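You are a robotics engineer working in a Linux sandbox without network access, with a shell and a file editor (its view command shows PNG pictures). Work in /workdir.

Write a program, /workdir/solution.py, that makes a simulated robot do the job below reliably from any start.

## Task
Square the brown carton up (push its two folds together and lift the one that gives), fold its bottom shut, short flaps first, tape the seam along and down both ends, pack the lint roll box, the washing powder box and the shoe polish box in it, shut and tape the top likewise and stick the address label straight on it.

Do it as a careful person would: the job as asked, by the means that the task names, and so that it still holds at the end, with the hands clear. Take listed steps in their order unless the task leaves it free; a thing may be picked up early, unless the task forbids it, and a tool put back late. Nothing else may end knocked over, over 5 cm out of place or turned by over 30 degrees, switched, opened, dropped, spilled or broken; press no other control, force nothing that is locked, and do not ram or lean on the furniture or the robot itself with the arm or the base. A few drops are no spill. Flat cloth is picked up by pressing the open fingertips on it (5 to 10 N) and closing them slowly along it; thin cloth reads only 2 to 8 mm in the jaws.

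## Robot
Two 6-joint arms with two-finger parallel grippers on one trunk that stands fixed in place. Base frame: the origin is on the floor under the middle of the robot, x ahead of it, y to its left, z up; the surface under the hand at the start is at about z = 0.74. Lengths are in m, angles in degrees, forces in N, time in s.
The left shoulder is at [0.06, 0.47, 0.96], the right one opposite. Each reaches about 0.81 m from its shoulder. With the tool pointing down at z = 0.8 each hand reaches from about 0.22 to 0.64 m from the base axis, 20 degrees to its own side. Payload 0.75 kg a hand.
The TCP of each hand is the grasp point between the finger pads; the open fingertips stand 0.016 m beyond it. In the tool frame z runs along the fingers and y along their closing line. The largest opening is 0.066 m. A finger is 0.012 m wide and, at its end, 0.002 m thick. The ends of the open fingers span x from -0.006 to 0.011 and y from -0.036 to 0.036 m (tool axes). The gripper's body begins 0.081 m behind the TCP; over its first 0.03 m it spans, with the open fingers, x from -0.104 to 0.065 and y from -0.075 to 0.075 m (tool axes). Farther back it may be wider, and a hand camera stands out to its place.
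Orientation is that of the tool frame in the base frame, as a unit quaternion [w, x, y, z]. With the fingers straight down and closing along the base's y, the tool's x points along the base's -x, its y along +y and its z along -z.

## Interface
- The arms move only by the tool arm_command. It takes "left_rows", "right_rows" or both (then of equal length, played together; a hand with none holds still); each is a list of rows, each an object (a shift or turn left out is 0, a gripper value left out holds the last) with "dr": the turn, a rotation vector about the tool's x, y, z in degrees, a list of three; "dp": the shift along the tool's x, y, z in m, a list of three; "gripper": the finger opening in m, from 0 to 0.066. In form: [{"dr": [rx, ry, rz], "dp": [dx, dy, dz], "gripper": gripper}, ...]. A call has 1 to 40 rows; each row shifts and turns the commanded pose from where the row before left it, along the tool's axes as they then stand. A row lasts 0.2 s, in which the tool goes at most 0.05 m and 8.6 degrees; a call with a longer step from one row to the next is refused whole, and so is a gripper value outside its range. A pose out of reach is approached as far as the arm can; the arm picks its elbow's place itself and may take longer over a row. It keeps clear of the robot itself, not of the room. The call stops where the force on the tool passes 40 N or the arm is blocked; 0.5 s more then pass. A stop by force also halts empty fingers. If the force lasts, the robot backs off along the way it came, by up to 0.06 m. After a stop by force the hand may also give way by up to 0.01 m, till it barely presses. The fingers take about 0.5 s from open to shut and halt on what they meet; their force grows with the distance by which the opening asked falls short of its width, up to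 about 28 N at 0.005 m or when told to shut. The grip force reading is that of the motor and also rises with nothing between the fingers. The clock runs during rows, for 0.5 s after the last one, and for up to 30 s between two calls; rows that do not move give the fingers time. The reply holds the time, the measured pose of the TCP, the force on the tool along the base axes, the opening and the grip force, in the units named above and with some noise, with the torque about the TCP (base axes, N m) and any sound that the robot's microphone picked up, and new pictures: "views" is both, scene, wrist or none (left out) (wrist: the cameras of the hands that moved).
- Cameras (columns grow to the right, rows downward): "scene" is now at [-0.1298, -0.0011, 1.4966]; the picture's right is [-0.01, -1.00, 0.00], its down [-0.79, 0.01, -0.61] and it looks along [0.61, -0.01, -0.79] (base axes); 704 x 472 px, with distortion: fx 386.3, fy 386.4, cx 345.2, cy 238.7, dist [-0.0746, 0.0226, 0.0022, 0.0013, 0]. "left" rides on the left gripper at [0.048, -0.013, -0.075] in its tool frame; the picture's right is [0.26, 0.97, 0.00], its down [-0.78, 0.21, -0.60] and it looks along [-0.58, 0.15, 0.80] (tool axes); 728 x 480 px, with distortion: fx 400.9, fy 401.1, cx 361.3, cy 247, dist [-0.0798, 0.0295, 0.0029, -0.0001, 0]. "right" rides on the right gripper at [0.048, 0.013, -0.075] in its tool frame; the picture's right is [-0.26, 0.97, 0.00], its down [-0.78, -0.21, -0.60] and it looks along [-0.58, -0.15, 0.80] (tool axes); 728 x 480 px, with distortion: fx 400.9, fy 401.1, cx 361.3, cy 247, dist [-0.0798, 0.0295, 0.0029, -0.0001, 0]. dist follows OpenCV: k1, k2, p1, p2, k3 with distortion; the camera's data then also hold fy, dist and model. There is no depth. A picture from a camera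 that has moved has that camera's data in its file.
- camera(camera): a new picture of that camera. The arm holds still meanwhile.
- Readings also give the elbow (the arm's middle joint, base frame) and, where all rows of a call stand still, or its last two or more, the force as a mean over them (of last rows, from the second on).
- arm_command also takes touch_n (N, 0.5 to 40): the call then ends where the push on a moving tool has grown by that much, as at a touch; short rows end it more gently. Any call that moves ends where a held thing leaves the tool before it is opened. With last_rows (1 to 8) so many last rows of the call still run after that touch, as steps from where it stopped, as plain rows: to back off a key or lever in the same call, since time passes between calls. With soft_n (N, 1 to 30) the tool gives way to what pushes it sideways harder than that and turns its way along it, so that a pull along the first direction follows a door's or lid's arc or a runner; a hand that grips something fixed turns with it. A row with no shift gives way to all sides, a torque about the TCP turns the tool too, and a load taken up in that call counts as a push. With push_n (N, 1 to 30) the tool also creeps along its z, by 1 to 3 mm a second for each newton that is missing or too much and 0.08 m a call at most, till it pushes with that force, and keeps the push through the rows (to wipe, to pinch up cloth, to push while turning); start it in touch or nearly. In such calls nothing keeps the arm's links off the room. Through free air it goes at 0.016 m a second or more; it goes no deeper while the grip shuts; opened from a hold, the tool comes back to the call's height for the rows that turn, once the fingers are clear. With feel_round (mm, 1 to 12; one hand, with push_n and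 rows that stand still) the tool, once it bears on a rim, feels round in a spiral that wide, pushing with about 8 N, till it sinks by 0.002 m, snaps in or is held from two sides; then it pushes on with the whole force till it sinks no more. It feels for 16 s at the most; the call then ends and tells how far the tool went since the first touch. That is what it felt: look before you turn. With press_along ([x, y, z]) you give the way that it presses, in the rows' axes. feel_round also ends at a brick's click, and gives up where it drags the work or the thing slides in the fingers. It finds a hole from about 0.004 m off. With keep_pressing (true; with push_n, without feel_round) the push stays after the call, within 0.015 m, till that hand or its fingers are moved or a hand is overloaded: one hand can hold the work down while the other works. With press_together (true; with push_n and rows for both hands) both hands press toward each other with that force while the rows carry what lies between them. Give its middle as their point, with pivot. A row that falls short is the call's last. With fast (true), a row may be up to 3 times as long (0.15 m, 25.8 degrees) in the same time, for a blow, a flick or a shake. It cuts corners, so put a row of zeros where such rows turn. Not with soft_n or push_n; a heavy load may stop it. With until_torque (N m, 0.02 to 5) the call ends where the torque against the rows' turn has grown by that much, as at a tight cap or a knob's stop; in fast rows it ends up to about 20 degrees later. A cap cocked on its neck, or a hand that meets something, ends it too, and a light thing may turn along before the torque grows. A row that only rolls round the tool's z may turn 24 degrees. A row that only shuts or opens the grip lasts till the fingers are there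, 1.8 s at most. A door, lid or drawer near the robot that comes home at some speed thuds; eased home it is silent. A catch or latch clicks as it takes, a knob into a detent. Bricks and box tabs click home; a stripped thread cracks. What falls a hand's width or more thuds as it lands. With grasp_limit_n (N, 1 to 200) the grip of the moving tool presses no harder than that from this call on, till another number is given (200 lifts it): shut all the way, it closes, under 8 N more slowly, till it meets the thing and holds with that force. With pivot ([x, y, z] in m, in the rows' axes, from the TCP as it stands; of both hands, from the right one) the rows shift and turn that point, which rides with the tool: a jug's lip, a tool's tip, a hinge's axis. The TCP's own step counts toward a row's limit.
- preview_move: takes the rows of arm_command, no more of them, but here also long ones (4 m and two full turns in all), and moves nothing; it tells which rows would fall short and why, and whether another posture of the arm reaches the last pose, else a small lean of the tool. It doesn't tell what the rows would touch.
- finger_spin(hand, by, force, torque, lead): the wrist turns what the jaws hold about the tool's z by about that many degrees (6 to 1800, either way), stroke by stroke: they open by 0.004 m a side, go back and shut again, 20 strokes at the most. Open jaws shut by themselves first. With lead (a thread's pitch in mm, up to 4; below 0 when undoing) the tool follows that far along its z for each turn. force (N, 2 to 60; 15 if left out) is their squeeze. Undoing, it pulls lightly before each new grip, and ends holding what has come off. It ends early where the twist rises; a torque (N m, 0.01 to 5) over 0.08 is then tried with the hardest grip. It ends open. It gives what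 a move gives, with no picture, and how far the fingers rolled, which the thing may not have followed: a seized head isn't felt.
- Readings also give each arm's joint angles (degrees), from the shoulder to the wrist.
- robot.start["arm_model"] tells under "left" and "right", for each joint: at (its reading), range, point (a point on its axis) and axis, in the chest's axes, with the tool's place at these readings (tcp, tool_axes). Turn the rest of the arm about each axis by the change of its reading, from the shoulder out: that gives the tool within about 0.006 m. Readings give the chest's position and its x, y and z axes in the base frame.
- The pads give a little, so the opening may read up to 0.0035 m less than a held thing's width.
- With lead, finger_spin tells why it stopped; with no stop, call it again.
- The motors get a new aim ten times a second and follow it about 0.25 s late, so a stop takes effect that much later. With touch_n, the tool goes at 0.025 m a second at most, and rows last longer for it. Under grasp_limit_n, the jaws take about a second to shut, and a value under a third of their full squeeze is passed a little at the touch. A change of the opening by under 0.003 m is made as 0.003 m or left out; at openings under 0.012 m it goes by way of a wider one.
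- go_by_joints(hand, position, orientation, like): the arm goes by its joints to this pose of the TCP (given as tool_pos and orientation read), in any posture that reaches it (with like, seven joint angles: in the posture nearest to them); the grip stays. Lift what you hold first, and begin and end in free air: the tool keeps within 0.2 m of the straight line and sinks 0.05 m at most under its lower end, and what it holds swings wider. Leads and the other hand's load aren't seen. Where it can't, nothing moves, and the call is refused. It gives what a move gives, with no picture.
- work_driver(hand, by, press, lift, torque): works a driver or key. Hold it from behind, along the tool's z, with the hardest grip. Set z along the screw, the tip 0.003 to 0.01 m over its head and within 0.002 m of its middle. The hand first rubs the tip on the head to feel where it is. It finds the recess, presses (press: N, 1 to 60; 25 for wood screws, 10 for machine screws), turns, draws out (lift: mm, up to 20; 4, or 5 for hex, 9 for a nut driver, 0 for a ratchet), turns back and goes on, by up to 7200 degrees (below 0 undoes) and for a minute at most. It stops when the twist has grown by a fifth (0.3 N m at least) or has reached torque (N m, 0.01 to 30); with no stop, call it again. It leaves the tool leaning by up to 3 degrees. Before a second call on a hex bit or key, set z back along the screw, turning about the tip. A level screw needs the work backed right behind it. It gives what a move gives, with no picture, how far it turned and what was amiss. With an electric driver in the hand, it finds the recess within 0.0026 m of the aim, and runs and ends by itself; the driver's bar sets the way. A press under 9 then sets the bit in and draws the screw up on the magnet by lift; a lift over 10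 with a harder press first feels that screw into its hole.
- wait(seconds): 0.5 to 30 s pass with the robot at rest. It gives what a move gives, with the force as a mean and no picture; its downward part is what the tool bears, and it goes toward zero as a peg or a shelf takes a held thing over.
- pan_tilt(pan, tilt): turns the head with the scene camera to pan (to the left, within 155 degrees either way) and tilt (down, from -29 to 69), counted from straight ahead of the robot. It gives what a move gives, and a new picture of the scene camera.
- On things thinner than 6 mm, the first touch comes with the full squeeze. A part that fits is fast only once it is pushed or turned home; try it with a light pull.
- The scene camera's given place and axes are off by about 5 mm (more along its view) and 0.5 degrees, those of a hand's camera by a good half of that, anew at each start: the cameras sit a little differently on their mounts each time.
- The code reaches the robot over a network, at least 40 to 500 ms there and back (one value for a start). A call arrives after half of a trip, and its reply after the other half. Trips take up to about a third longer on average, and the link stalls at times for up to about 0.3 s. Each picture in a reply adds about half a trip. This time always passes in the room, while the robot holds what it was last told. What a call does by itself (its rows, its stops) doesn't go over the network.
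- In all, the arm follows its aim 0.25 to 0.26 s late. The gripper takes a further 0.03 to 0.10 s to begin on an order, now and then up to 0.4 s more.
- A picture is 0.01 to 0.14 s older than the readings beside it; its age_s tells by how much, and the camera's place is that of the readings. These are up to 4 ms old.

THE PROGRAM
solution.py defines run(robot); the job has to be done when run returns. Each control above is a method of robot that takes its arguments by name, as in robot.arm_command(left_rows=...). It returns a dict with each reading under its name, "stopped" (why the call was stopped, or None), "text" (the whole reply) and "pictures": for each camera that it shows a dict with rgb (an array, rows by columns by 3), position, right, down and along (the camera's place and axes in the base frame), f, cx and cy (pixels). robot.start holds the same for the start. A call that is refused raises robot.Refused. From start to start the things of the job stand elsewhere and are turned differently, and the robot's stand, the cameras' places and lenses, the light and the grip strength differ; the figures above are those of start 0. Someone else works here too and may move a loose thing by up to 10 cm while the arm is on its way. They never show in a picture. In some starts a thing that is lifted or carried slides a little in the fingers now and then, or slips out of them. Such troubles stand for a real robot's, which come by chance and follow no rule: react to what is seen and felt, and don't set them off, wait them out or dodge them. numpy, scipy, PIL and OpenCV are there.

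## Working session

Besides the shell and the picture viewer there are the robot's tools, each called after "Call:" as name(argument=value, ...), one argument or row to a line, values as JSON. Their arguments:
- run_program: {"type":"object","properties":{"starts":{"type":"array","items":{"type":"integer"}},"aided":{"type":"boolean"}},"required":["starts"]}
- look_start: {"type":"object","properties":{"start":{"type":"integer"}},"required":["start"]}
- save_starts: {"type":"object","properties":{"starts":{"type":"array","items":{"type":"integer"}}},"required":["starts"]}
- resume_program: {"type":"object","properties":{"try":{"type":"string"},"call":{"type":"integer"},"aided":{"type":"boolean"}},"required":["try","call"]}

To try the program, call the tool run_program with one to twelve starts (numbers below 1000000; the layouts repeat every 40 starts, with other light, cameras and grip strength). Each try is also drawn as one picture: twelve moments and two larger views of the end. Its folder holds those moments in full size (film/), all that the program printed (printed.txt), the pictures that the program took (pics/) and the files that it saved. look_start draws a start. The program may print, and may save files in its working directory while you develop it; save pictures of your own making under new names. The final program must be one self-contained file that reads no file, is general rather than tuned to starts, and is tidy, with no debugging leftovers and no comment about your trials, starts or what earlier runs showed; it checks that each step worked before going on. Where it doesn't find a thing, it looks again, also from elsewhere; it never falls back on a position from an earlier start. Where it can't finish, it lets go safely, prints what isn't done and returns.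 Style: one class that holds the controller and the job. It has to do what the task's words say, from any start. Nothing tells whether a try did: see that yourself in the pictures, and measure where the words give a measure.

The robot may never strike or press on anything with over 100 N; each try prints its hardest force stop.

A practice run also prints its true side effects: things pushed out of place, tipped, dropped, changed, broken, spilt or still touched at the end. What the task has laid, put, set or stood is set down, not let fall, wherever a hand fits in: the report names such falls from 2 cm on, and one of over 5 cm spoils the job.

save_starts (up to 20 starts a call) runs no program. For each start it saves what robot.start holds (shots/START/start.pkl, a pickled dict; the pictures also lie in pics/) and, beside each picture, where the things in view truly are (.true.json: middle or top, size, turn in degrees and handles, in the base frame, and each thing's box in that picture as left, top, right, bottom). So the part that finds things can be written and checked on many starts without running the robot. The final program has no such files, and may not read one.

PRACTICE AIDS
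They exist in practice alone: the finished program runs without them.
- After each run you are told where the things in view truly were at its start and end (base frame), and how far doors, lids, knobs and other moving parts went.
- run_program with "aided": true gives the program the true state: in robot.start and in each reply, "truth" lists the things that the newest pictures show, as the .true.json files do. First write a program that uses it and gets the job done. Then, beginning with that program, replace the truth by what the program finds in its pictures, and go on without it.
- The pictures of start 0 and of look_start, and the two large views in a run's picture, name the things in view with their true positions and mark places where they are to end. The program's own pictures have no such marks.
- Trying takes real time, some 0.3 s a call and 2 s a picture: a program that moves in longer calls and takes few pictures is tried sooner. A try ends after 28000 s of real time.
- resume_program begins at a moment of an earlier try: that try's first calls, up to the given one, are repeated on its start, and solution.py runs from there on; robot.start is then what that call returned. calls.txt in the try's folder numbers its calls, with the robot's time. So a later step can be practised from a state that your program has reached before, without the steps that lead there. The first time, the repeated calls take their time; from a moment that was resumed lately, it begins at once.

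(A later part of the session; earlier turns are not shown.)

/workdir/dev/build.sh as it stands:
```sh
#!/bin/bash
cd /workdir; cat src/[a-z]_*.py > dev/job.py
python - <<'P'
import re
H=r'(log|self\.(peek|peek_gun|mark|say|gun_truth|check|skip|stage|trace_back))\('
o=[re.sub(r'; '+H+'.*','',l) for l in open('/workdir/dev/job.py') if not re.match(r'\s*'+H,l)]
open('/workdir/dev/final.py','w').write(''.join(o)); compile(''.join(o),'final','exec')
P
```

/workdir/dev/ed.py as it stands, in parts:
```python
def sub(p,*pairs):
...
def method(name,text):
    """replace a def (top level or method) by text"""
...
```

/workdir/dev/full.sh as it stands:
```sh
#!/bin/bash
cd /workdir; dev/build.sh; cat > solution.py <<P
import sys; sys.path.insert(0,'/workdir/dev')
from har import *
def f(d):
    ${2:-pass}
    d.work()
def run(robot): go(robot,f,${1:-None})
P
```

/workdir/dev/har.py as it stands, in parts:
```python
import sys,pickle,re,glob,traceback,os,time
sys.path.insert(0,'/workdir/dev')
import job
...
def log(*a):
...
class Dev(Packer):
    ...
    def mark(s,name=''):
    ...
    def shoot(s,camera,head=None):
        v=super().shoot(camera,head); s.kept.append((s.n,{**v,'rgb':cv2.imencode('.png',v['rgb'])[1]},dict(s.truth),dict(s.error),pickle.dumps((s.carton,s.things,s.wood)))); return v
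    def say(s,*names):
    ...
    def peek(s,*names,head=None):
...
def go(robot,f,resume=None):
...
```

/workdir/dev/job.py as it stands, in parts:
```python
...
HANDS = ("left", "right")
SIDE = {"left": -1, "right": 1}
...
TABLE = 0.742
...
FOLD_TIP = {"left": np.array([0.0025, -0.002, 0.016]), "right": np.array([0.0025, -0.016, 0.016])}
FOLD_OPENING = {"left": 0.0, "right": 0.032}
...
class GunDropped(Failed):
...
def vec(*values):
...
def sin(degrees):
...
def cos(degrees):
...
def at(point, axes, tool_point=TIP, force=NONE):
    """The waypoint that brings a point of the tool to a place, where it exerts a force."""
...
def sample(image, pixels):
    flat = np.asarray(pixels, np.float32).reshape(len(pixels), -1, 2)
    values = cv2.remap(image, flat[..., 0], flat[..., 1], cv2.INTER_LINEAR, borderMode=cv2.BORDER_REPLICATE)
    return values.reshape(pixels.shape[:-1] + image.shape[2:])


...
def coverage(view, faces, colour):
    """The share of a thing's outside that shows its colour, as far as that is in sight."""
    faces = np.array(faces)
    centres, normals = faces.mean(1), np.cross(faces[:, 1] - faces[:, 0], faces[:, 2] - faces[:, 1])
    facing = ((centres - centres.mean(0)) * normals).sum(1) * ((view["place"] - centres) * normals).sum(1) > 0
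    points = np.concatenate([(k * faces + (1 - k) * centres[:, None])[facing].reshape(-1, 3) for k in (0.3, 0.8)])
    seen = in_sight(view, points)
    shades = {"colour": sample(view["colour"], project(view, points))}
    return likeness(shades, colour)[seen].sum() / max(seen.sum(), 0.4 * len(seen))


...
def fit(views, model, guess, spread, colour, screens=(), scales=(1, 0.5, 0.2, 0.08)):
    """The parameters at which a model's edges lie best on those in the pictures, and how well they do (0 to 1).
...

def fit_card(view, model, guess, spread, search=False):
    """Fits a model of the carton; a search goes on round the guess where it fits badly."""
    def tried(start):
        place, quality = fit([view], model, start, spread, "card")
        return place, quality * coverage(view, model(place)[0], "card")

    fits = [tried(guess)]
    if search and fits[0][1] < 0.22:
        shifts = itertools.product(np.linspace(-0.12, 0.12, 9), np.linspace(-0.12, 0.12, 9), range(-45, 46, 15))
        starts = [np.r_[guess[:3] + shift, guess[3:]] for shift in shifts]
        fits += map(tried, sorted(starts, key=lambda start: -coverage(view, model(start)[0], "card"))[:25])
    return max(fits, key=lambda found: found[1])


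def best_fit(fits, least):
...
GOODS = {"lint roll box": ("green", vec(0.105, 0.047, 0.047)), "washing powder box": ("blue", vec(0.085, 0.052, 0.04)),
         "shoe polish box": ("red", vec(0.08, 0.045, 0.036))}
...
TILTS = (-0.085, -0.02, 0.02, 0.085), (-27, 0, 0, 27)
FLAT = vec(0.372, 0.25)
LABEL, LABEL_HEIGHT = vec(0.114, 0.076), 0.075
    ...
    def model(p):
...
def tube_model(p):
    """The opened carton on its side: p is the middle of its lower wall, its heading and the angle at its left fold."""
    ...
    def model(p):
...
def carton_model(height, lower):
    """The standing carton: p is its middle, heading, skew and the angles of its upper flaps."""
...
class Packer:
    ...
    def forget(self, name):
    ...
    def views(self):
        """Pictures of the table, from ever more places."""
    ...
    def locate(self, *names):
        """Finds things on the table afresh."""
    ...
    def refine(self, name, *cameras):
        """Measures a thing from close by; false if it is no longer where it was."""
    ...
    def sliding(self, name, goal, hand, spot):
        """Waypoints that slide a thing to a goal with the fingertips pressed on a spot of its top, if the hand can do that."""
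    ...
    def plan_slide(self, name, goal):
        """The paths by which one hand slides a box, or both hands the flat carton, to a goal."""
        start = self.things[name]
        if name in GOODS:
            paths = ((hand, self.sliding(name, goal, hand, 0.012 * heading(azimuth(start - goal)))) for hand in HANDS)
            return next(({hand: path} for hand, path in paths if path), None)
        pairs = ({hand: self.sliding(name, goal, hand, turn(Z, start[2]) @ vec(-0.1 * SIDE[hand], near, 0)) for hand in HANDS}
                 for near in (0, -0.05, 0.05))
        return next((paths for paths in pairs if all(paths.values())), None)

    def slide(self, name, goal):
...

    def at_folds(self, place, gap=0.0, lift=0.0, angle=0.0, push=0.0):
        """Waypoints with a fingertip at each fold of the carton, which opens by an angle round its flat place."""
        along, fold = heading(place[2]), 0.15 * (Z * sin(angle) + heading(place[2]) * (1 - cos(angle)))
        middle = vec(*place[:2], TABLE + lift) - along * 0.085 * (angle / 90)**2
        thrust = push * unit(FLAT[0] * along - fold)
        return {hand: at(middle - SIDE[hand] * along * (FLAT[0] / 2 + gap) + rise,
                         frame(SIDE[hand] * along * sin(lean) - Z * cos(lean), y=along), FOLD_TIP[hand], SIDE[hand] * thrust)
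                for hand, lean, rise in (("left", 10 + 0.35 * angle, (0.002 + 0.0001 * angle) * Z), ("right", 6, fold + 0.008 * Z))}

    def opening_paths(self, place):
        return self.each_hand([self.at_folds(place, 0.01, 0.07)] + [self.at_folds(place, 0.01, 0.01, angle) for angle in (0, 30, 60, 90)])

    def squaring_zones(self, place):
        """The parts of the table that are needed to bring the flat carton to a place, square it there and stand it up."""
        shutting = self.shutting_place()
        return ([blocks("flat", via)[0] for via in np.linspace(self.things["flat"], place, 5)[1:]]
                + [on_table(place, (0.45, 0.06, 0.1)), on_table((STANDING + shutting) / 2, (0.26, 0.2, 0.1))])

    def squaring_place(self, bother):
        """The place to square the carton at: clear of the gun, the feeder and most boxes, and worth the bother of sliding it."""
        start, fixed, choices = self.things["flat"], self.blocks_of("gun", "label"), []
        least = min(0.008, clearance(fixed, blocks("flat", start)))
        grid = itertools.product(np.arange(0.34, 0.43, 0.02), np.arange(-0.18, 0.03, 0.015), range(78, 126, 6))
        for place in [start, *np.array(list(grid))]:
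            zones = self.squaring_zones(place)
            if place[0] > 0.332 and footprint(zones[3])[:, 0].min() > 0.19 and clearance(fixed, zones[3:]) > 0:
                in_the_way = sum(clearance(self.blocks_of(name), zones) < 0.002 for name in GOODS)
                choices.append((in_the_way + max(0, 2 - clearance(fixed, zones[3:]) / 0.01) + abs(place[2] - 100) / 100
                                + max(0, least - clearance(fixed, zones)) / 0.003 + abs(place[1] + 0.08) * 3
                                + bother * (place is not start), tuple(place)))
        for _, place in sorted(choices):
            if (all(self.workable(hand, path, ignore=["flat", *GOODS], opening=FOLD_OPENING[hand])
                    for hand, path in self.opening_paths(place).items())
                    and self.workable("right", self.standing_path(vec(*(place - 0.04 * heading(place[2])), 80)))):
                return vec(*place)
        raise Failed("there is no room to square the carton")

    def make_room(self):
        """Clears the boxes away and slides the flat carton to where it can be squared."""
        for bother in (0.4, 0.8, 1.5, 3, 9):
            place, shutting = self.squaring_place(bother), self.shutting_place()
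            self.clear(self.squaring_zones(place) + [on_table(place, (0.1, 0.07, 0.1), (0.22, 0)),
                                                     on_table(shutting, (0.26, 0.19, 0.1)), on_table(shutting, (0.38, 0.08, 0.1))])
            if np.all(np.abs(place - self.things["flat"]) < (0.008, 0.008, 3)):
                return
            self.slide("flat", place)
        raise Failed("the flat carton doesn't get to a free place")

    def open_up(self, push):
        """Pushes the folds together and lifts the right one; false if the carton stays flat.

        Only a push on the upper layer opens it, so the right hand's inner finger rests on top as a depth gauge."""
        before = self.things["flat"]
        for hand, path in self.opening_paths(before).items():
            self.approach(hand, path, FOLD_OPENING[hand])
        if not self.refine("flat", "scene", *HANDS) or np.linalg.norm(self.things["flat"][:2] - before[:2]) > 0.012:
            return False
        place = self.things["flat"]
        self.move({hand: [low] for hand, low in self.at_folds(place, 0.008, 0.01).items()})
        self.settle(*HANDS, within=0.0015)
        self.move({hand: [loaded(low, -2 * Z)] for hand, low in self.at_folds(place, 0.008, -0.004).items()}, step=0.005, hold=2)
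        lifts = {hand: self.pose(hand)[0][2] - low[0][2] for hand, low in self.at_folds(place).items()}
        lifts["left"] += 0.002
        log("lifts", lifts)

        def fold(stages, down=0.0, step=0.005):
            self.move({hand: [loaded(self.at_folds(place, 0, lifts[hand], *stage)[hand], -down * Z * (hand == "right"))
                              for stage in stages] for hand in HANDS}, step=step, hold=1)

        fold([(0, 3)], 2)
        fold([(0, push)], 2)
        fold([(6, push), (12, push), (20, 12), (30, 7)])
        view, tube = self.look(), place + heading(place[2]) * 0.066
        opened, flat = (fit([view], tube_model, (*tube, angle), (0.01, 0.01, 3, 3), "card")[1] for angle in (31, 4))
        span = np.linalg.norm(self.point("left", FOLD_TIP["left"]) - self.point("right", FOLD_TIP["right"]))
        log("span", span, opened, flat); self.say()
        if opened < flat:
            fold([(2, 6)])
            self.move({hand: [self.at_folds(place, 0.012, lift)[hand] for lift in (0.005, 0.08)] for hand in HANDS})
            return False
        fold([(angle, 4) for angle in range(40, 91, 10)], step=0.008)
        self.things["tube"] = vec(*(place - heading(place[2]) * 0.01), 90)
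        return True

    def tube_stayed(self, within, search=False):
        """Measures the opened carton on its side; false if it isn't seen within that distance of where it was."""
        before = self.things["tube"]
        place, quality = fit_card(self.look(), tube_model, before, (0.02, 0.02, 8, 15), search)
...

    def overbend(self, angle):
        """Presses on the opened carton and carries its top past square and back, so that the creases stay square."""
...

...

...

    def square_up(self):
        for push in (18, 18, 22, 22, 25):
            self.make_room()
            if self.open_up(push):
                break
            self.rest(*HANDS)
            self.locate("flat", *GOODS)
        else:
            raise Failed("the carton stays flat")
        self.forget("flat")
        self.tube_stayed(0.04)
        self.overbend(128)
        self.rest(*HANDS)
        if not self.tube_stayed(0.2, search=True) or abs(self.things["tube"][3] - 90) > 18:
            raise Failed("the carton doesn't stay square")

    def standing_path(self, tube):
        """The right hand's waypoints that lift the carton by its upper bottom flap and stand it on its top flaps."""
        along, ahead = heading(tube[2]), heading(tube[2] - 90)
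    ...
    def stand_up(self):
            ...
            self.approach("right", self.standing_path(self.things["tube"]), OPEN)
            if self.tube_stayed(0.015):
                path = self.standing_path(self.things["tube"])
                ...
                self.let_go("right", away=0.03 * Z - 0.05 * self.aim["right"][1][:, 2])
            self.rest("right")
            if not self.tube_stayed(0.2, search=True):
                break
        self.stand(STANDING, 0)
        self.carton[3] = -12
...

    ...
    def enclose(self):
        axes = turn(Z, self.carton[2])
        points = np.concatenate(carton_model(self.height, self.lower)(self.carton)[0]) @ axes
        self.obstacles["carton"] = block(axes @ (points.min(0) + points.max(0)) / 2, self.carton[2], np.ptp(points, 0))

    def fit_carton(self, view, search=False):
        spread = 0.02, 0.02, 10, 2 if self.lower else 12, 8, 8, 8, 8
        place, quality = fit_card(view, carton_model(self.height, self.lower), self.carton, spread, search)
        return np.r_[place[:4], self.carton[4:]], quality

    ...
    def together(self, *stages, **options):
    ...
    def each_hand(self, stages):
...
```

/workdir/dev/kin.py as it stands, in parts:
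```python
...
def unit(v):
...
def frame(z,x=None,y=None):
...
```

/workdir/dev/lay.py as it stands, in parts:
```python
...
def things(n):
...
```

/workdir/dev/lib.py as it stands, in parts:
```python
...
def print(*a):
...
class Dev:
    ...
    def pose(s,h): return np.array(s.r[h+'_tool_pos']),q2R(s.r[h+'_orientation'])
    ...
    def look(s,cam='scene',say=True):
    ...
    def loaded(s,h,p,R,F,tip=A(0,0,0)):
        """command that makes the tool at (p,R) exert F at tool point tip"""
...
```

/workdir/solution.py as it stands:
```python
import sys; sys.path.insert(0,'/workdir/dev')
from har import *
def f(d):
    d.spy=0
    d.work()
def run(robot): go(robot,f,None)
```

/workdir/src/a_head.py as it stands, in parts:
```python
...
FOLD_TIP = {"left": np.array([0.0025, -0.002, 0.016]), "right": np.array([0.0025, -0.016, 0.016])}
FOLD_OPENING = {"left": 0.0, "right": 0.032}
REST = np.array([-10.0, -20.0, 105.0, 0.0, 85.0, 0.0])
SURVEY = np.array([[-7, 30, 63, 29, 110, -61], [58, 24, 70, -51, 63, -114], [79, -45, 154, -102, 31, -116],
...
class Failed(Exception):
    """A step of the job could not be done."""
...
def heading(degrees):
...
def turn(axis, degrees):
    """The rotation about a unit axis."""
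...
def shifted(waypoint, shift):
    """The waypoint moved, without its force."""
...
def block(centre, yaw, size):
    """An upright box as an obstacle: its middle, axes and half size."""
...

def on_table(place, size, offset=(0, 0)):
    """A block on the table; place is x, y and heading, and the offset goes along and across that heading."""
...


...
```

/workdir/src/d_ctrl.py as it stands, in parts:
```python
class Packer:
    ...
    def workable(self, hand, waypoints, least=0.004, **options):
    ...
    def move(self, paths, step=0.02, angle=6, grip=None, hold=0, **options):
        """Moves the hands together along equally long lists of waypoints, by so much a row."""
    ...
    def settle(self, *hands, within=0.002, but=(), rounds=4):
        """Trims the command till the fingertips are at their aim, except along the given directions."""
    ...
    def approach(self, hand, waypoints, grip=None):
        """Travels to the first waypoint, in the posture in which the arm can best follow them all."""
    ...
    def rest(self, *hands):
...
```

```bash
cd /workdir; cp -r src tmp/src_before_153; cat > tmp/e1.py <<'E'
import sys; sys.path.insert(0,'/workdir/dev')
from ed import *
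sub('b_','''    flat = np.asarray(pixels, np.float32).reshape(len(pixels), -1, 2)
''','''    if len(pixels) == 0:
        return np.zeros(pixels.shape[:-1] + image.shape[2:])
    flat = np.asarray(pixels, np.float32).reshape(len(pixels), -1, 2)
''','max(seen.sum(), 0.4 * len(seen))','max(seen.sum(), 0.4 * len(seen), 1)')
method('fit_card','''
def fit_card(view, model, guesses, spread, search=False):
    """Fits a model of the carton; a search goes on round the guesses where they fit badly."""
    def tried(start):
        place, quality = fit([view], model, start, spread, "card")
        return place, quality * coverage(view, model(place)[0], "card")

    fits = [tried(guess) for guess in guesses]
    if search and best_fit(fits, 0.22) is None:
        shifts = itertools.product(np.linspace(-0.12, 0.12, 9), np.linspace(-0.12, 0.12, 9), range(-45, 46, 15))
        starts = [np.r_[guess[:3] + shift, guess[3:]] for shift in shifts for guess in guesses]
        fits += map(tried, sorted(starts, key=lambda start: -coverage(view, model(start)[0], "card"))[:25 * len(guesses)])
    return max(fits, key=lambda found: found[1])
''')
sub('h_','carton_model(self.height, self.lower), self.carton, spread, search)','carton_model(self.height, self.lower), [self.carton], spread, search)')
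sub('f_','''        pairs = ({hand: self.sliding(name, goal, hand, turn(Z, start[2]) @ vec(-0.1 * SIDE[hand], near, 0)) for hand in HANDS}
                 for near in (0, -0.05, 0.05))
        return next((paths for paths in pairs if all(paths.values())), None)
''','''        paths = {}
        for hand, out, near in itertools.product(HANDS, (0.155, 0.13, 0.1), (0, -0.05, 0.05)):
            paths[hand] = paths.get(hand) or self.sliding(name, goal, hand, turn(Z, start[2]) @ vec(-out * SIDE[hand], near, 0))
        return paths if all(paths.values()) else None
''')
method('at_folds','''
    def at_folds(self, place, gap=0.0, lift=0.0, angle=0.0, push=0.0):
        """Waypoints with a fingertip at each fold of the flat carton, as it opens by an angle."""
        along, fold = heading(place[2]), 0.15 * (Z * sin(angle) + heading(place[2]) * (1 - cos(angle)))
        middle, thrust = vec(*place[:2], TABLE + lift), push * unit(FLAT[0] * along - fold)
        return {hand: at(middle - SIDE[hand] * along * (FLAT[0] / 2 + gap) + rise,
                         frame(SIDE[hand] * along * sin(lean) - Z * cos(lean), y=along), FOLD_TIP[hand], SIDE[hand] * thrust)
                for hand, lean, rise in (("left", 10 + 0.35 * angle, (0.002 + 0.0001 * angle) * Z), ("right", 6, fold + 0.008 * Z))}

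    def at_corners(self, tube, gap=0.0, lift=0.0, effort=0.0):
        """Waypoints with the left fingertips behind the opened carton's left fold, and the right ones astride its right fold."""
        along, angle = heading(tube[2]), tube[3]
        push, press = (effort * np.interp(angle, (30, 90, 120), forces) for forces in ((5, 2, 1), (2, 8, 13)))
        corner = vec(*tube[:2], TABLE + 0.006 + lift) - 0.112 * along + 0.152 * (Z * sin(angle) - along * cos(angle))
        inward = 0.035 + 0.02 * cos(max(angle, 60)) / sin(max(angle, 60)) - gap
        return {"left": loaded(self.at_folds(tube[:3] - FOLD_SHIFT * along, gap, lift + 0.002, angle)["left"], -(push + 2 * effort) * along),
                "right": at(corner + inward * along, frame(along * sin(30) - Z * cos(30), y=along),
                            vec(0.0025, CORNER_OPENING["right"] / 2, 0.016), push * along - press * Z)}
''')
method('opening_paths','''
    def opening_paths(self, place):
        return self.each_hand([self.at_folds(place, 0.014, 0.07)] + [self.at_folds(place, 0.014, 0.01, angle) for angle in (0, 25, 45)])

    def raising_paths(self, tube, goal):
        return self.each_hand([self.at_corners(tube, 0.012, 0.05), self.at_corners(tube, 0.012, 0.01), self.at_corners(goal, 0.012, 0.01)])

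    def squarable(self, place):
        """Whether the arms can open the flat carton at a place, raise it there and stand it up."""
        opened, square = (vec(*(place + shift * heading(place[2])), angle) for shift, angle in ((FOLD_SHIFT, 25), (-0.01, 90)))
        return (all(self.workable(hand, paths[hand], ignore=["flat", *GOODS], opening=FOLD_OPENING[hand])
                    for paths in (self.opening_paths(place), self.raising_paths(opened, square)) for hand in HANDS)
                and self.workable("right", self.standing_path(vec(*(place - 0.04 * heading(place[2])), 80))))
''')
sub('g_','''            if (all(self.workable(hand, path, ignore=["flat", *GOODS], opening=FOLD_OPENING[hand])
                    for hand, path in self.opening_paths(place).items())
                    and self.workable("right", self.standing_path(vec(*(place - 0.04 * heading(place[2])), 80)))):
''','''            if self.squarable(vec(*place)):
''','(0.4, 0.8, 1.5, 3, 9)','(0.4, 0.8, 1.5, 2, 3, 5, 9, 20)')
method('open_up','''
    def open_up(self, push):
        """Pushes the folds together and lifts the right one; false if the carton stays flat.

        Only a push on the upper layer opens it, so the right hand's inner finger rests on top as a depth gauge."""
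        before = self.things["flat"]
        for hand, path in self.opening_paths(before).items():
            self.approach(hand, path, FOLD_OPENING[hand])
        if not self.refine("flat", "scene", *HANDS) or np.linalg.norm(self.things["flat"][:2] - before[:2]) > 0.012:
            return False
        place = self.things["flat"]
        self.together(self.at_folds(place, 0.014, 0.01))
        self.settle(*HANDS, within=0.0015)
        self.move({hand: [loaded(low, -2 * Z)] for hand, low in self.at_folds(place, 0.014, -0.004).items()}, step=0.005, hold=2)
        lifts = {hand: self.pose(hand)[0][2] - low[0][2] for hand, low in self.at_folds(place).items()}
        lifts["left"] += 0.002
        log("lifts", lifts)

        def fold(stages, down=0.0):
            self.move({hand: [loaded(self.at_folds(place, 0, lifts[hand], *stage)[hand], -down * Z * (hand == "right"))
                              for stage in stages] for hand in HANDS}, step=0.005, hold=1)

        fold([(0, 3)], 2)
        fold([(0, push)], 2)
        fold([(6, push), (12, push), (20, 12), (30, 7), (45, 5), (30, 0)]); self.peek()
        self.together(*(self.at_folds(place, 0.012, lift, 30) for lift in (0.005, 0.06)))
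        self.things["tube"] = vec(*(place + FOLD_SHIFT * heading(place[2])), 30)
        self.enclose_tube()
        return self.find_tube() > 12
''')
method('tube_stayed','''
    def enclose_tube(self):
        self.obstacles["carton"] = bounds(tube_model(self.things["tube"])[0], self.things["tube"][2])

    def tube_stayed(self):
        """Measures the carton on its side past the arms; false if it is no longer where it was."""
        before = self.things["tube"]
        place, quality = fit_card(self.look(), tube_model, [before], (0.02, 0.02, 8, 10))
        log("tube", place, quality); self.say()
        stayed = quality > 0.15 and np.all(np.abs(place - before) < (0.015, 0.015, 7, 10))
        if stayed:
            self.things["tube"] = (before + place) / 2
        return stayed

    def find_tube(self):
        """Measures the carton on its side with the arms out of the way, and tells by what angle it is open."""
        self.rest(*HANDS)
        guesses = [vec(*self.things["tube"][:3], angle) for angle in (4, 18, 32, 50, 70, 85, 100)]
        for view in self.views():
            place, quality = fit_card(view, tube_model, guesses, (0.02, 0.02, 8, 10), search=True)
            log("found tube", place, quality); self.say()
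            if quality > 0.18:
                self.things["tube"] = place
                self.enclose_tube()
                return place[3]
        raise Failed("the carton is lost from sight")
''')
method('overbend','''
    def overbend(self):
        """Raises the opened carton by its folds, then carries its top past square and back, so that the creases stay square."""
        def stages():
            tube = self.things["tube"]
            along = heading(tube[2])
            shift = np.clip(along @ (tube[:3] - self.things["flat"]) + 0.01, 0, max(0, 85 - tube[3]) * 0.0018)
            return np.linspace(tube, vec(*(tube[:3] - shift * along), 88), 7)

        for hand, path in self.raising_paths(*stages()[[0, -1]]).items():
            self.approach(hand, path, CORNER_OPENING[hand])
        if not self.tube_stayed():
            return
        tubes = stages()
        along = heading(tubes[0, 2])
        self.together(self.at_corners(tubes[0], 0.012, 0.01))
        self.settle(*HANDS)
        self.together(self.at_corners(tubes[0], 0.012), self.at_corners(tubes[0]), step=0.005, hold=1); self.peek()
        self.together(*(self.at_corners(tube, effort=1) for tube in tubes), step=0.006, hold=1); self.peek()
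        self.go("left", *(shifted(self.aim["left"], out * along + up * Z) for out, up in ((0.01, 0.01), (0.03, 0.1), (0.14, 0.16))))
        self.go("right", *(self.at_corners(vec(*tubes[-1, :3], angle), effort=1)["right"] for angle in range(98, 129, 10)), step=0.008, hold=1); self.peek()
        self.go("right", *(self.at_corners(vec(*tubes[-1, :3], angle), gap, lift)["right"] for angle, gap, lift in
                           ((120, 0, 0), (105, 0, 0), (90, 0, 0), (82, 0.005, 0.005), (82, 0.02, 0.06))), step=0.008)
''')
method('square_up','''
    def square_up(self):
        for push in (18, 18, 20, 22, 22, 25):
            self.make_room()
            if self.open_up(push):
                break
            self.rest(*HANDS)
            self.forget("carton")
            self.locate("flat", *GOODS)
        else:
            raise Failed("the carton stays flat")
        self.forget("flat"); self.mark("opened")
        for _ in range(4):
            self.overbend()
            if abs(self.find_tube() - 90) < 18:
                return
        raise Failed("the carton doesn't stay square")
''')
sub('g_','self.tube_stayed(0.015)','self.tube_stayed()','''            self.rest("right")
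            if not self.tube_stayed(0.2, search=True):
                break
''','''            self.find_tube()
''')
sub('h_','''        axes = turn(Z, self.carton[2])
        points = np.concatenate(carton_model(self.height, self.lower)(self.carton)[0]) @ axes
        self.obstacles["carton"] = block(axes @ (points.min(0) + points.max(0)) / 2, self.carton[2], np.ptp(points, 0))
''','''        self.obstacles["carton"] = bounds(carton_model(self.height, self.lower)(self.carton)[0], self.carton[2])
''')
sub('a_','''FOLD_OPENING = {"left": 0.0, "right": 0.032}
''','''FOLD_OPENING, CORNER_OPENING = {"left": 0.0, "right": 0.032}, {"left": 0.0, "right": 0.04}
''','''def on_table(place''','''def bounds(faces, yaw):
    """The block of that heading which encloses the faces."""
    points = np.concatenate(faces) @ turn(Z, yaw)
    return block(turn(Z, yaw) @ (points.min(0) + points.max(0)) / 2, yaw, np.ptp(points, 0))


def on_table(place''')
sub('c_','FLAT = vec(0.372, 0.25)','FLAT, FOLD_SHIFT = vec(0.372, 0.25), 0.073')
sub('dev/har.py',"cv2.imencode('.png',v['rgb'])[1]","cv2.imencode('.jpg',v['rgb'],[cv2.IMWRITE_JPEG_QUALITY,97,cv2.IMWRITE_JPEG_SAMPLING_FACTOR,cv2.IMWRITE_JPEG_SAMPLING_FACTOR_444])[1]")
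E
python tmp/e1.py; python -c "import cv2; print(cv2.__version__, cv2.IMWRITE_JPEG_SAMPLING_FACTOR_444)"; dev/full.sh None "d.spy=1; d.until=3"
```

```text
4.12.0 1118481
```

Call:
run_program(
  starts=[42,49,50,54],
  aided=true,
)

```text
start 42: the program ran to its end; ended at 665 s after 414 calls; force stops 0; side effects: none; picture: runs/153_start42/film.png
truly, at the start (base frame, m): brown carton middle [0.333, -0.04, 0.742], turned -79.0 degrees; lint roll box middle [0.531, 0.092, 0.763], turned -105.0 degrees; brown carton inside top [0.289, -0.048, 0.818], turned -79.0 degrees; washing powder box middle [0.551, -0.062, 0.76], turned -91.0 degrees; shoe polish box middle [0.542, -0.24, 0.758], turned -143.0 degrees; address label middle [0.355, 0.229, 0.815], turned -69.0 degrees; label feeder middle [0.38, 0.238, 0.777], turned -69.0 degrees; brown carton left wall middle [0.326, -0.006, 0.748], turned to 2.0 degrees (shut 90.0, open 0.0); brown carton left top flap middle [0.41, 0.01, 0.748], turned to 0.0 degrees (shut 90.0, open 0.0); brown carton left bottom flap middle [0.243, -0.021, 0.748], turned to 0.0 degrees (shut 90.0, open 0.0); brown carton front top flap middle [0.42, -0.023, 0.742], turned to 0.0 degrees (shut 90.0, open 0.0); brown carton back wall middle [0.361, -0.187, 0.751], turned to 178.0 degrees (shut 90.0, open 0.0); brown carton back bottom flap middle [0.273, -0.204, 0.751], turned to 0.0 degrees (shut 90.0, open 0.0); brown carton front bottom flap middle [0.245, -0.057, 0.742], turned to 0.0 degrees (shut 90.0, open 0.0); brown carton back top flap middle [0.448, -0.171, 0.751], turned to 0.0 degrees (shut 90.0, open 0.0); red tape gun middle [0.438, -0.385, 0.769], turned -5.0 degrees
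truly, at the end (base frame, m): brown carton middle [0.37, -0.043, 0.742], turned -61.0 degrees; lint roll box middle [0.531, 0.092, 0.763], turned -105.0 degrees; brown carton inside top [0.331, -0.065, 0.818], turned -61.0 degrees; washing powder box middle [0.64, -0.131, 0.76], turned -68.0 degrees; shoe polish box middle [0.618, -0.315, 0.758], turned 136.0 degrees; address label middle [0.355, 0.229, 0.815], turned -69.0 degrees; twin castor middle [0.455, 0.482, 0.784], turned -90.0 degrees; twin castor middle [0.455, 0.559, 0.784], turned -90.0 degrees; twin castor middle [0.535, 0.482, 0.784], turned -90.0 degrees; twin castor middle [0.535, 0.558, 0.784], turned -90.0 degrees; red tape gun middle [0.441, -0.393, 0.769], turned -5.0 degrees; castor block middle [0.495, 0.53, 0.753], turned -90.0 degrees; label feeder middle [0.38, 0.238, 0.777], turned -69.0 degrees; brown carton right bottom flap middle [0.385, -0.246, 0.755], turned to 0.1 degrees (shut 90.0, open 0.0); brown carton back bottom flap middle [0.364, -0.216, 0.772], turned to -0.0 degrees (shut 90.0, open 0.0)
truly, parts that move: brown carton left wall turns from 90 (shut) to 0 (open) degrees: 2 at the start, 2 to 13.3 on the way, 10.3 at the end; brown carton left top flap turns from 90 (shut) to 0 (open) degrees: 0 at the start, 0 to 0.1 on the way, 0.1 at the end; brown carton left bottom flap turns from 90 (shut) to 0 (open) degrees: 0 at the start, 0 to 0.1 on the way, 0.1 at the end; brown carton front top flap turns from 90 (shut) to 0 (open) degrees: 0 at the start, 0 to 0.1 on the way, 0.1 at the end; brown carton back wall turns from 90 (shut) to 0 (open) degrees: 178 at the start, 166.7 to 178 on the way, 169.7 at the end; brown carton back bottom flap turns from 90 (shut) to 0 (open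) degrees: 0 at the start, 0 to 0 on the way, -0 at the end; brown carton front bottom flap turns from 90 (shut) to 0 (open) degrees: 0 at the start, 0 to 0.1 on the way, 0 at the end; brown carton back top flap turns from 90 (shut) to 0 (open) degrees: 0 at the start, 0 to 0 on the way, 0 at the end

start 49: the program ran to its end; ended at 254 s after 130 calls; force stops 0; side effects: none; picture: runs/153_start49/film.png
truly, at the start (base frame, m): brown carton middle [0.32, 0.053, 0.742], turned -113.0 degrees; lint roll box middle [0.545, 0.121, 0.763], turned 88.0 degrees; brown carton inside top [0.279, 0.071, 0.818], turned -113.0 degrees; washing powder box middle [0.552, 0.036, 0.76], turned 70.0 degrees; shoe polish box middle [0.512, -0.14, 0.758], turned -145.0 degrees; address label middle [0.483, 0.277, 0.815], turned -64.0 degrees; label feeder middle [0.507, 0.289, 0.777], turned -64.0 degrees; brown carton back top flap middle [0.344, -0.119, 0.751], turned to 0.0 degrees (shut 90.0, open 0.0); brown carton back wall middle [0.262, -0.085, 0.751], turned to 178.0 degrees (shut 90.0, open 0.0); brown carton front top flap middle [0.402, 0.019, 0.742], turned to 0.0 degrees (shut 90.0, open 0.0); brown carton left wall middle [0.333, 0.086, 0.748], turned to 2.0 degrees (shut 90.0, open 0.0); brown carton left top flap middle [0.412, 0.053, 0.748], turned to 0.0 degrees (shut 90.0, open 0.0); brown carton back bottom flap middle [0.18, -0.05, 0.751], turned to 0.0 degrees (shut 90.0, open 0.0); brown carton left bottom flap middle [0.255, 0.119, 0.748], turned to 0.0 degrees (shut 90.0, open 0.0); brown carton front bottom flap middle [0.238, 0.088, 0.742], turned to 0.0 degrees (shut 90.0, open 0.0); twin castor middle [0.455, 0.533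, 0.784], turned -90.0 degrees
truly, at the end (base frame, m): brown carton middle [0.3, 0.021, 0.742], turned -111.0 degrees; lint roll box middle [0.545, 0.121, 0.763], turned 88.0 degrees; brown carton inside top [0.258, 0.037, 0.818], turned -111.0 degrees; washing powder box middle [0.552, 0.036, 0.76], turned 70.0 degrees; shoe polish box middle [0.588, -0.129, 0.758], turned -144.0 degrees; address label middle [0.483, 0.277, 0.815], turned -64.0 degrees; twin castor middle [0.455, 0.533, 0.784], turned -90.0 degrees; twin castor middle [0.455, 0.609, 0.784], turned -90.0 degrees; twin castor middle [0.535, 0.533, 0.784], turned -90.0 degrees; twin castor middle [0.535, 0.609, 0.784], turned -90.0 degrees; red tape gun middle [0.408, -0.361, 0.769], turned 8.0 degrees; castor block middle [0.495, 0.58, 0.753], turned -90.0 degrees; label feeder middle [0.507, 0.289, 0.777], turned -64.0 degrees
truly, parts that move: brown carton back top flap turns from 90 (shut) to 0 (open) degrees: 0 at the start, 0 to 0 on the way, 0 at the end; brown carton back wall turns from 90 (shut) to 0 (open) degrees: 178 at the start, 178 to 178 on the way, 178 at the end; brown carton front top flap turns from 90 (shut) to 0 (open) degrees: 0 at the start, 0 to 0 on the way, 0 at the end; brown carton left wall turns from 90 (shut) to 0 (open) degrees: 2 at the start, 2 to 2 on the way, 2 at the end; brown carton left top flap turns from 90 (shut) to 0 (open) degrees: 0 at the start, 0 to 0 on the way, 0 at the end; brown carton back bottom flap turns from 90 (shut) to 0 (open) degrees: 0 at the start, 0 to 0 on the way, 0 at the end; brown carton left bottom flap turns from 90 (shut) to 0 (open) degrees: 0 at the start, 0 to 0 on the way, 0 at the end; brown carton front bottom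 flap turns from 90 (shut) to 0 (open) degrees: 0 at the start, 0 to 0 on the way, 0 at the end

start 50: the program ran to its end; ended at 780 s after 408 calls; force stops 0; side effects: none; picture: runs/153_start50/film.png
truly, at the start (base frame, m): brown carton middle [0.326, -0.072, 0.742], turned -104.0 degrees; lint roll box middle [0.51, 0.05, 0.763], turned -106.0 degrees; brown carton inside top [0.283, -0.062, 0.818], turned -104.0 degrees; washing powder box middle [0.553, -0.218, 0.76], turned 90.0 degrees; shoe polish box middle [0.576, -0.126, 0.758], turned 1.0 degrees; address label middle [0.465, 0.208, 0.815], turned -94.0 degrees; brown carton back top flap middle [0.378, -0.239, 0.751], turned to 0.0 degrees (shut 90.0, open 0.0); red tape gun middle [0.42, -0.368, 0.769], turned 5.0 degrees; brown carton back wall middle [0.291, -0.218, 0.751], turned to 178.0 degrees (shut 90.0, open 0.0); brown carton back bottom flap middle [0.205, -0.197, 0.751], turned to 0.0 degrees (shut 90.0, open 0.0); brown carton front top flap middle [0.413, -0.093, 0.742], turned to 0.0 degrees (shut 90.0, open 0.0); brown carton left top flap middle [0.417, -0.058, 0.748], turned to 0.0 degrees (shut 90.0, open 0.0); brown carton left wall middle [0.334, -0.038, 0.748], turned to 2.0 degrees (shut 90.0, open 0.0); brown carton left bottom flap middle [0.252, -0.018, 0.748], turned to 0.0 degrees (shut 90.0, open 0.0); label feeder middle [0.491, 0.206, 0.777], turned -94.0 degrees; brown carton front bottom flap middle [0.24, -0.051, 0.742], turned to 0.0 degrees (shut 90.0, open 0.0)
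truly, at the end (base frame, m): brown carton middle [0.332, -0.002, 0.742], turned -84.0 degrees; lint roll box middle [0.64, 0.145, 0.763], turned -111.0 degrees; brown carton inside top [0.288, -0.006, 0.818], turned -84.0 degrees; washing powder box middle [0.582, -0.258, 0.76], turned 139.0 degrees; shoe polish box middle [0.576, -0.126, 0.758], turned 1.0 degrees; address label middle [0.465, 0.208, 0.815], turned -94.0 degrees; twin castor middle [0.455, 0.509, 0.784], turned -90.0 degrees; twin castor middle [0.455, 0.432, 0.784], turned -90.0 degrees; twin castor middle [0.535, 0.508, 0.784], turned -90.0 degrees; twin castor middle [0.535, 0.432, 0.784], turned -90.0 degrees; castor block middle [0.495, 0.48, 0.753], turned -90.0 degrees; red tape gun middle [0.42, -0.368, 0.769], turned 5.0 degrees
truly, parts that move: brown carton back top flap turns from 90 (shut) to 0 (open) degrees: 0 at the start, 0 to 0 on the way, 0 at the end; brown carton back wall turns from 90 (shut) to 0 (open) degrees: 178 at the start, 148.9 to 178 on the way, 167.1 at the end; brown carton back bottom flap turns from 90 (shut) to 0 (open) degrees: 0 at the start, 0 to 0 on the way, 0 at the end; brown carton front top flap turns from 90 (shut) to 0 (open) degrees: 0 at the start, 0 to 0.4 on the way, 0.3 at the end; brown carton left top flap turns from 90 (shut) to 0 (open) degrees: 0 at the start, 0 to 0 on the way, 0 at the end; brown carton left wall turns from 90 (shut) to 0 (open) degrees: 2 at the start, 2 to 31.1 on the way, 12.9 at the end; brown carton left bottom flap turns from 90 (shut) to 0 (open) degrees: 0 at the start, 0 to 0 on the way, 0 at the end; brown carton front bottom flap turns from 90 (shut) to 0 (open) degrees: 0 at the start, 0 to 0.3 on the way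, 0.3 at the end

start 54: the program ran to its end; ended at 568 s after 320 calls; force stops 0; side effects: none; picture: runs/153_start54/film.png
truly, at the start (base frame, m): brown carton middle [0.355, -0.045, 0.742], turned -90.0 degrees; lint roll box middle [0.613, 0.039, 0.763], turned -170.0 degrees; brown carton inside top [0.31, -0.045, 0.818], turned -90.0 degrees; washing powder box middle [0.528, -0.092, 0.76], turned 0.0 degrees; shoe polish box middle [0.525, -0.308, 0.758], turned -160.0 degrees; address label middle [0.5, 0.17, 0.815], turned -90.0 degrees; brown carton back wall middle [0.355, -0.195, 0.751], turned to 178.0 degrees (shut 90.0, open 0.0); brown carton back top flap middle [0.444, -0.195, 0.751], turned to 0.0 degrees (shut 90.0, open 0.0); brown carton left wall middle [0.355, -0.01, 0.748], turned to 2.0 degrees (shut 90.0, open 0.0); brown carton left bottom flap middle [0.27, -0.01, 0.748], turned to 0.0 degrees (shut 90.0, open 0.0); brown carton back bottom flap middle [0.266, -0.195, 0.751], turned to 0.0 degrees (shut 90.0, open 0.0); brown carton left top flap middle [0.44, -0.01, 0.748], turned to 0.0 degrees (shut 90.0, open 0.0); label feeder middle [0.526, 0.17, 0.777], turned -90.0 degrees; brown carton front bottom flap middle [0.266, -0.045, 0.742], turned to 0.0 degrees (shut 90.0, open 0.0); brown carton front top flap middle [0.444, -0.045, 0.742], turned to 0.0 degrees (shut 90.0, open 0.0); red tape gun middle [0.394, -0.453, 0.769], turned 5.0 degrees
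truly, at the end (base frame, m): brown carton middle [0.338, 0.002, 0.742], turned -86.0 degrees; lint roll box middle [0.613, 0.039, 0.763], turned -170.0 degrees; brown carton inside top [0.294, -0.001, 0.818], turned -86.0 degrees; washing powder box middle [0.607, -0.14, 0.76], turned -69.0 degrees; shoe polish box middle [0.532, -0.322, 0.758], turned 137.0 degrees; address label middle [0.5, 0.17, 0.815], turned -90.0 degrees; red tape gun middle [0.394, -0.453, 0.769], turned 5.0 degrees; twin castor middle [0.505, 0.508, 0.784], turned -90.0 degrees; twin castor middle [0.505, 0.432, 0.784], turned -90.0 degrees; twin castor middle [0.585, 0.508, 0.784], turned -90.0 degrees; twin castor middle [0.585, 0.432, 0.784], turned -90.0 degrees; castor block middle [0.545, 0.48, 0.753], turned -90.0 degrees
truly, parts that move: brown carton back wall turns from 90 (shut) to 0 (open) degrees: 178 at the start, 167.5 to 178 on the way, 177.7 at the end; brown carton back top flap turns from 90 (shut) to 0 (open) degrees: 0 at the start, 0 to 0 on the way, 0 at the end; brown carton left wall turns from 90 (shut) to 0 (open) degrees: 2 at the start, 2 to 12.5 on the way, 2.3 at the end; brown carton left bottom flap turns from 90 (shut) to 0 (open) degrees: 0 at the start, 0 to 0.1 on the way, 0.1 at the end; brown carton back bottom flap turns from 90 (shut) to 0 (open) degrees: 0 at the start, 0 to 0 on the way, 0 at the end; brown carton left top flap turns from 90 (shut) to 0 (open) degrees: 0 at the start, 0 to 0.1 on the way, 0.1 at the end; brown carton front bottom flap turns from 90 (shut) to 0 (open) degrees: 0 at the start, 0 to 0.3 on the way, 0.2 at the end; brown carton front top flap turns from 90 (shut) to 0 (open) degrees: 0 at the start, 0 to 0.1 on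 the way, 0.1 at the end
```

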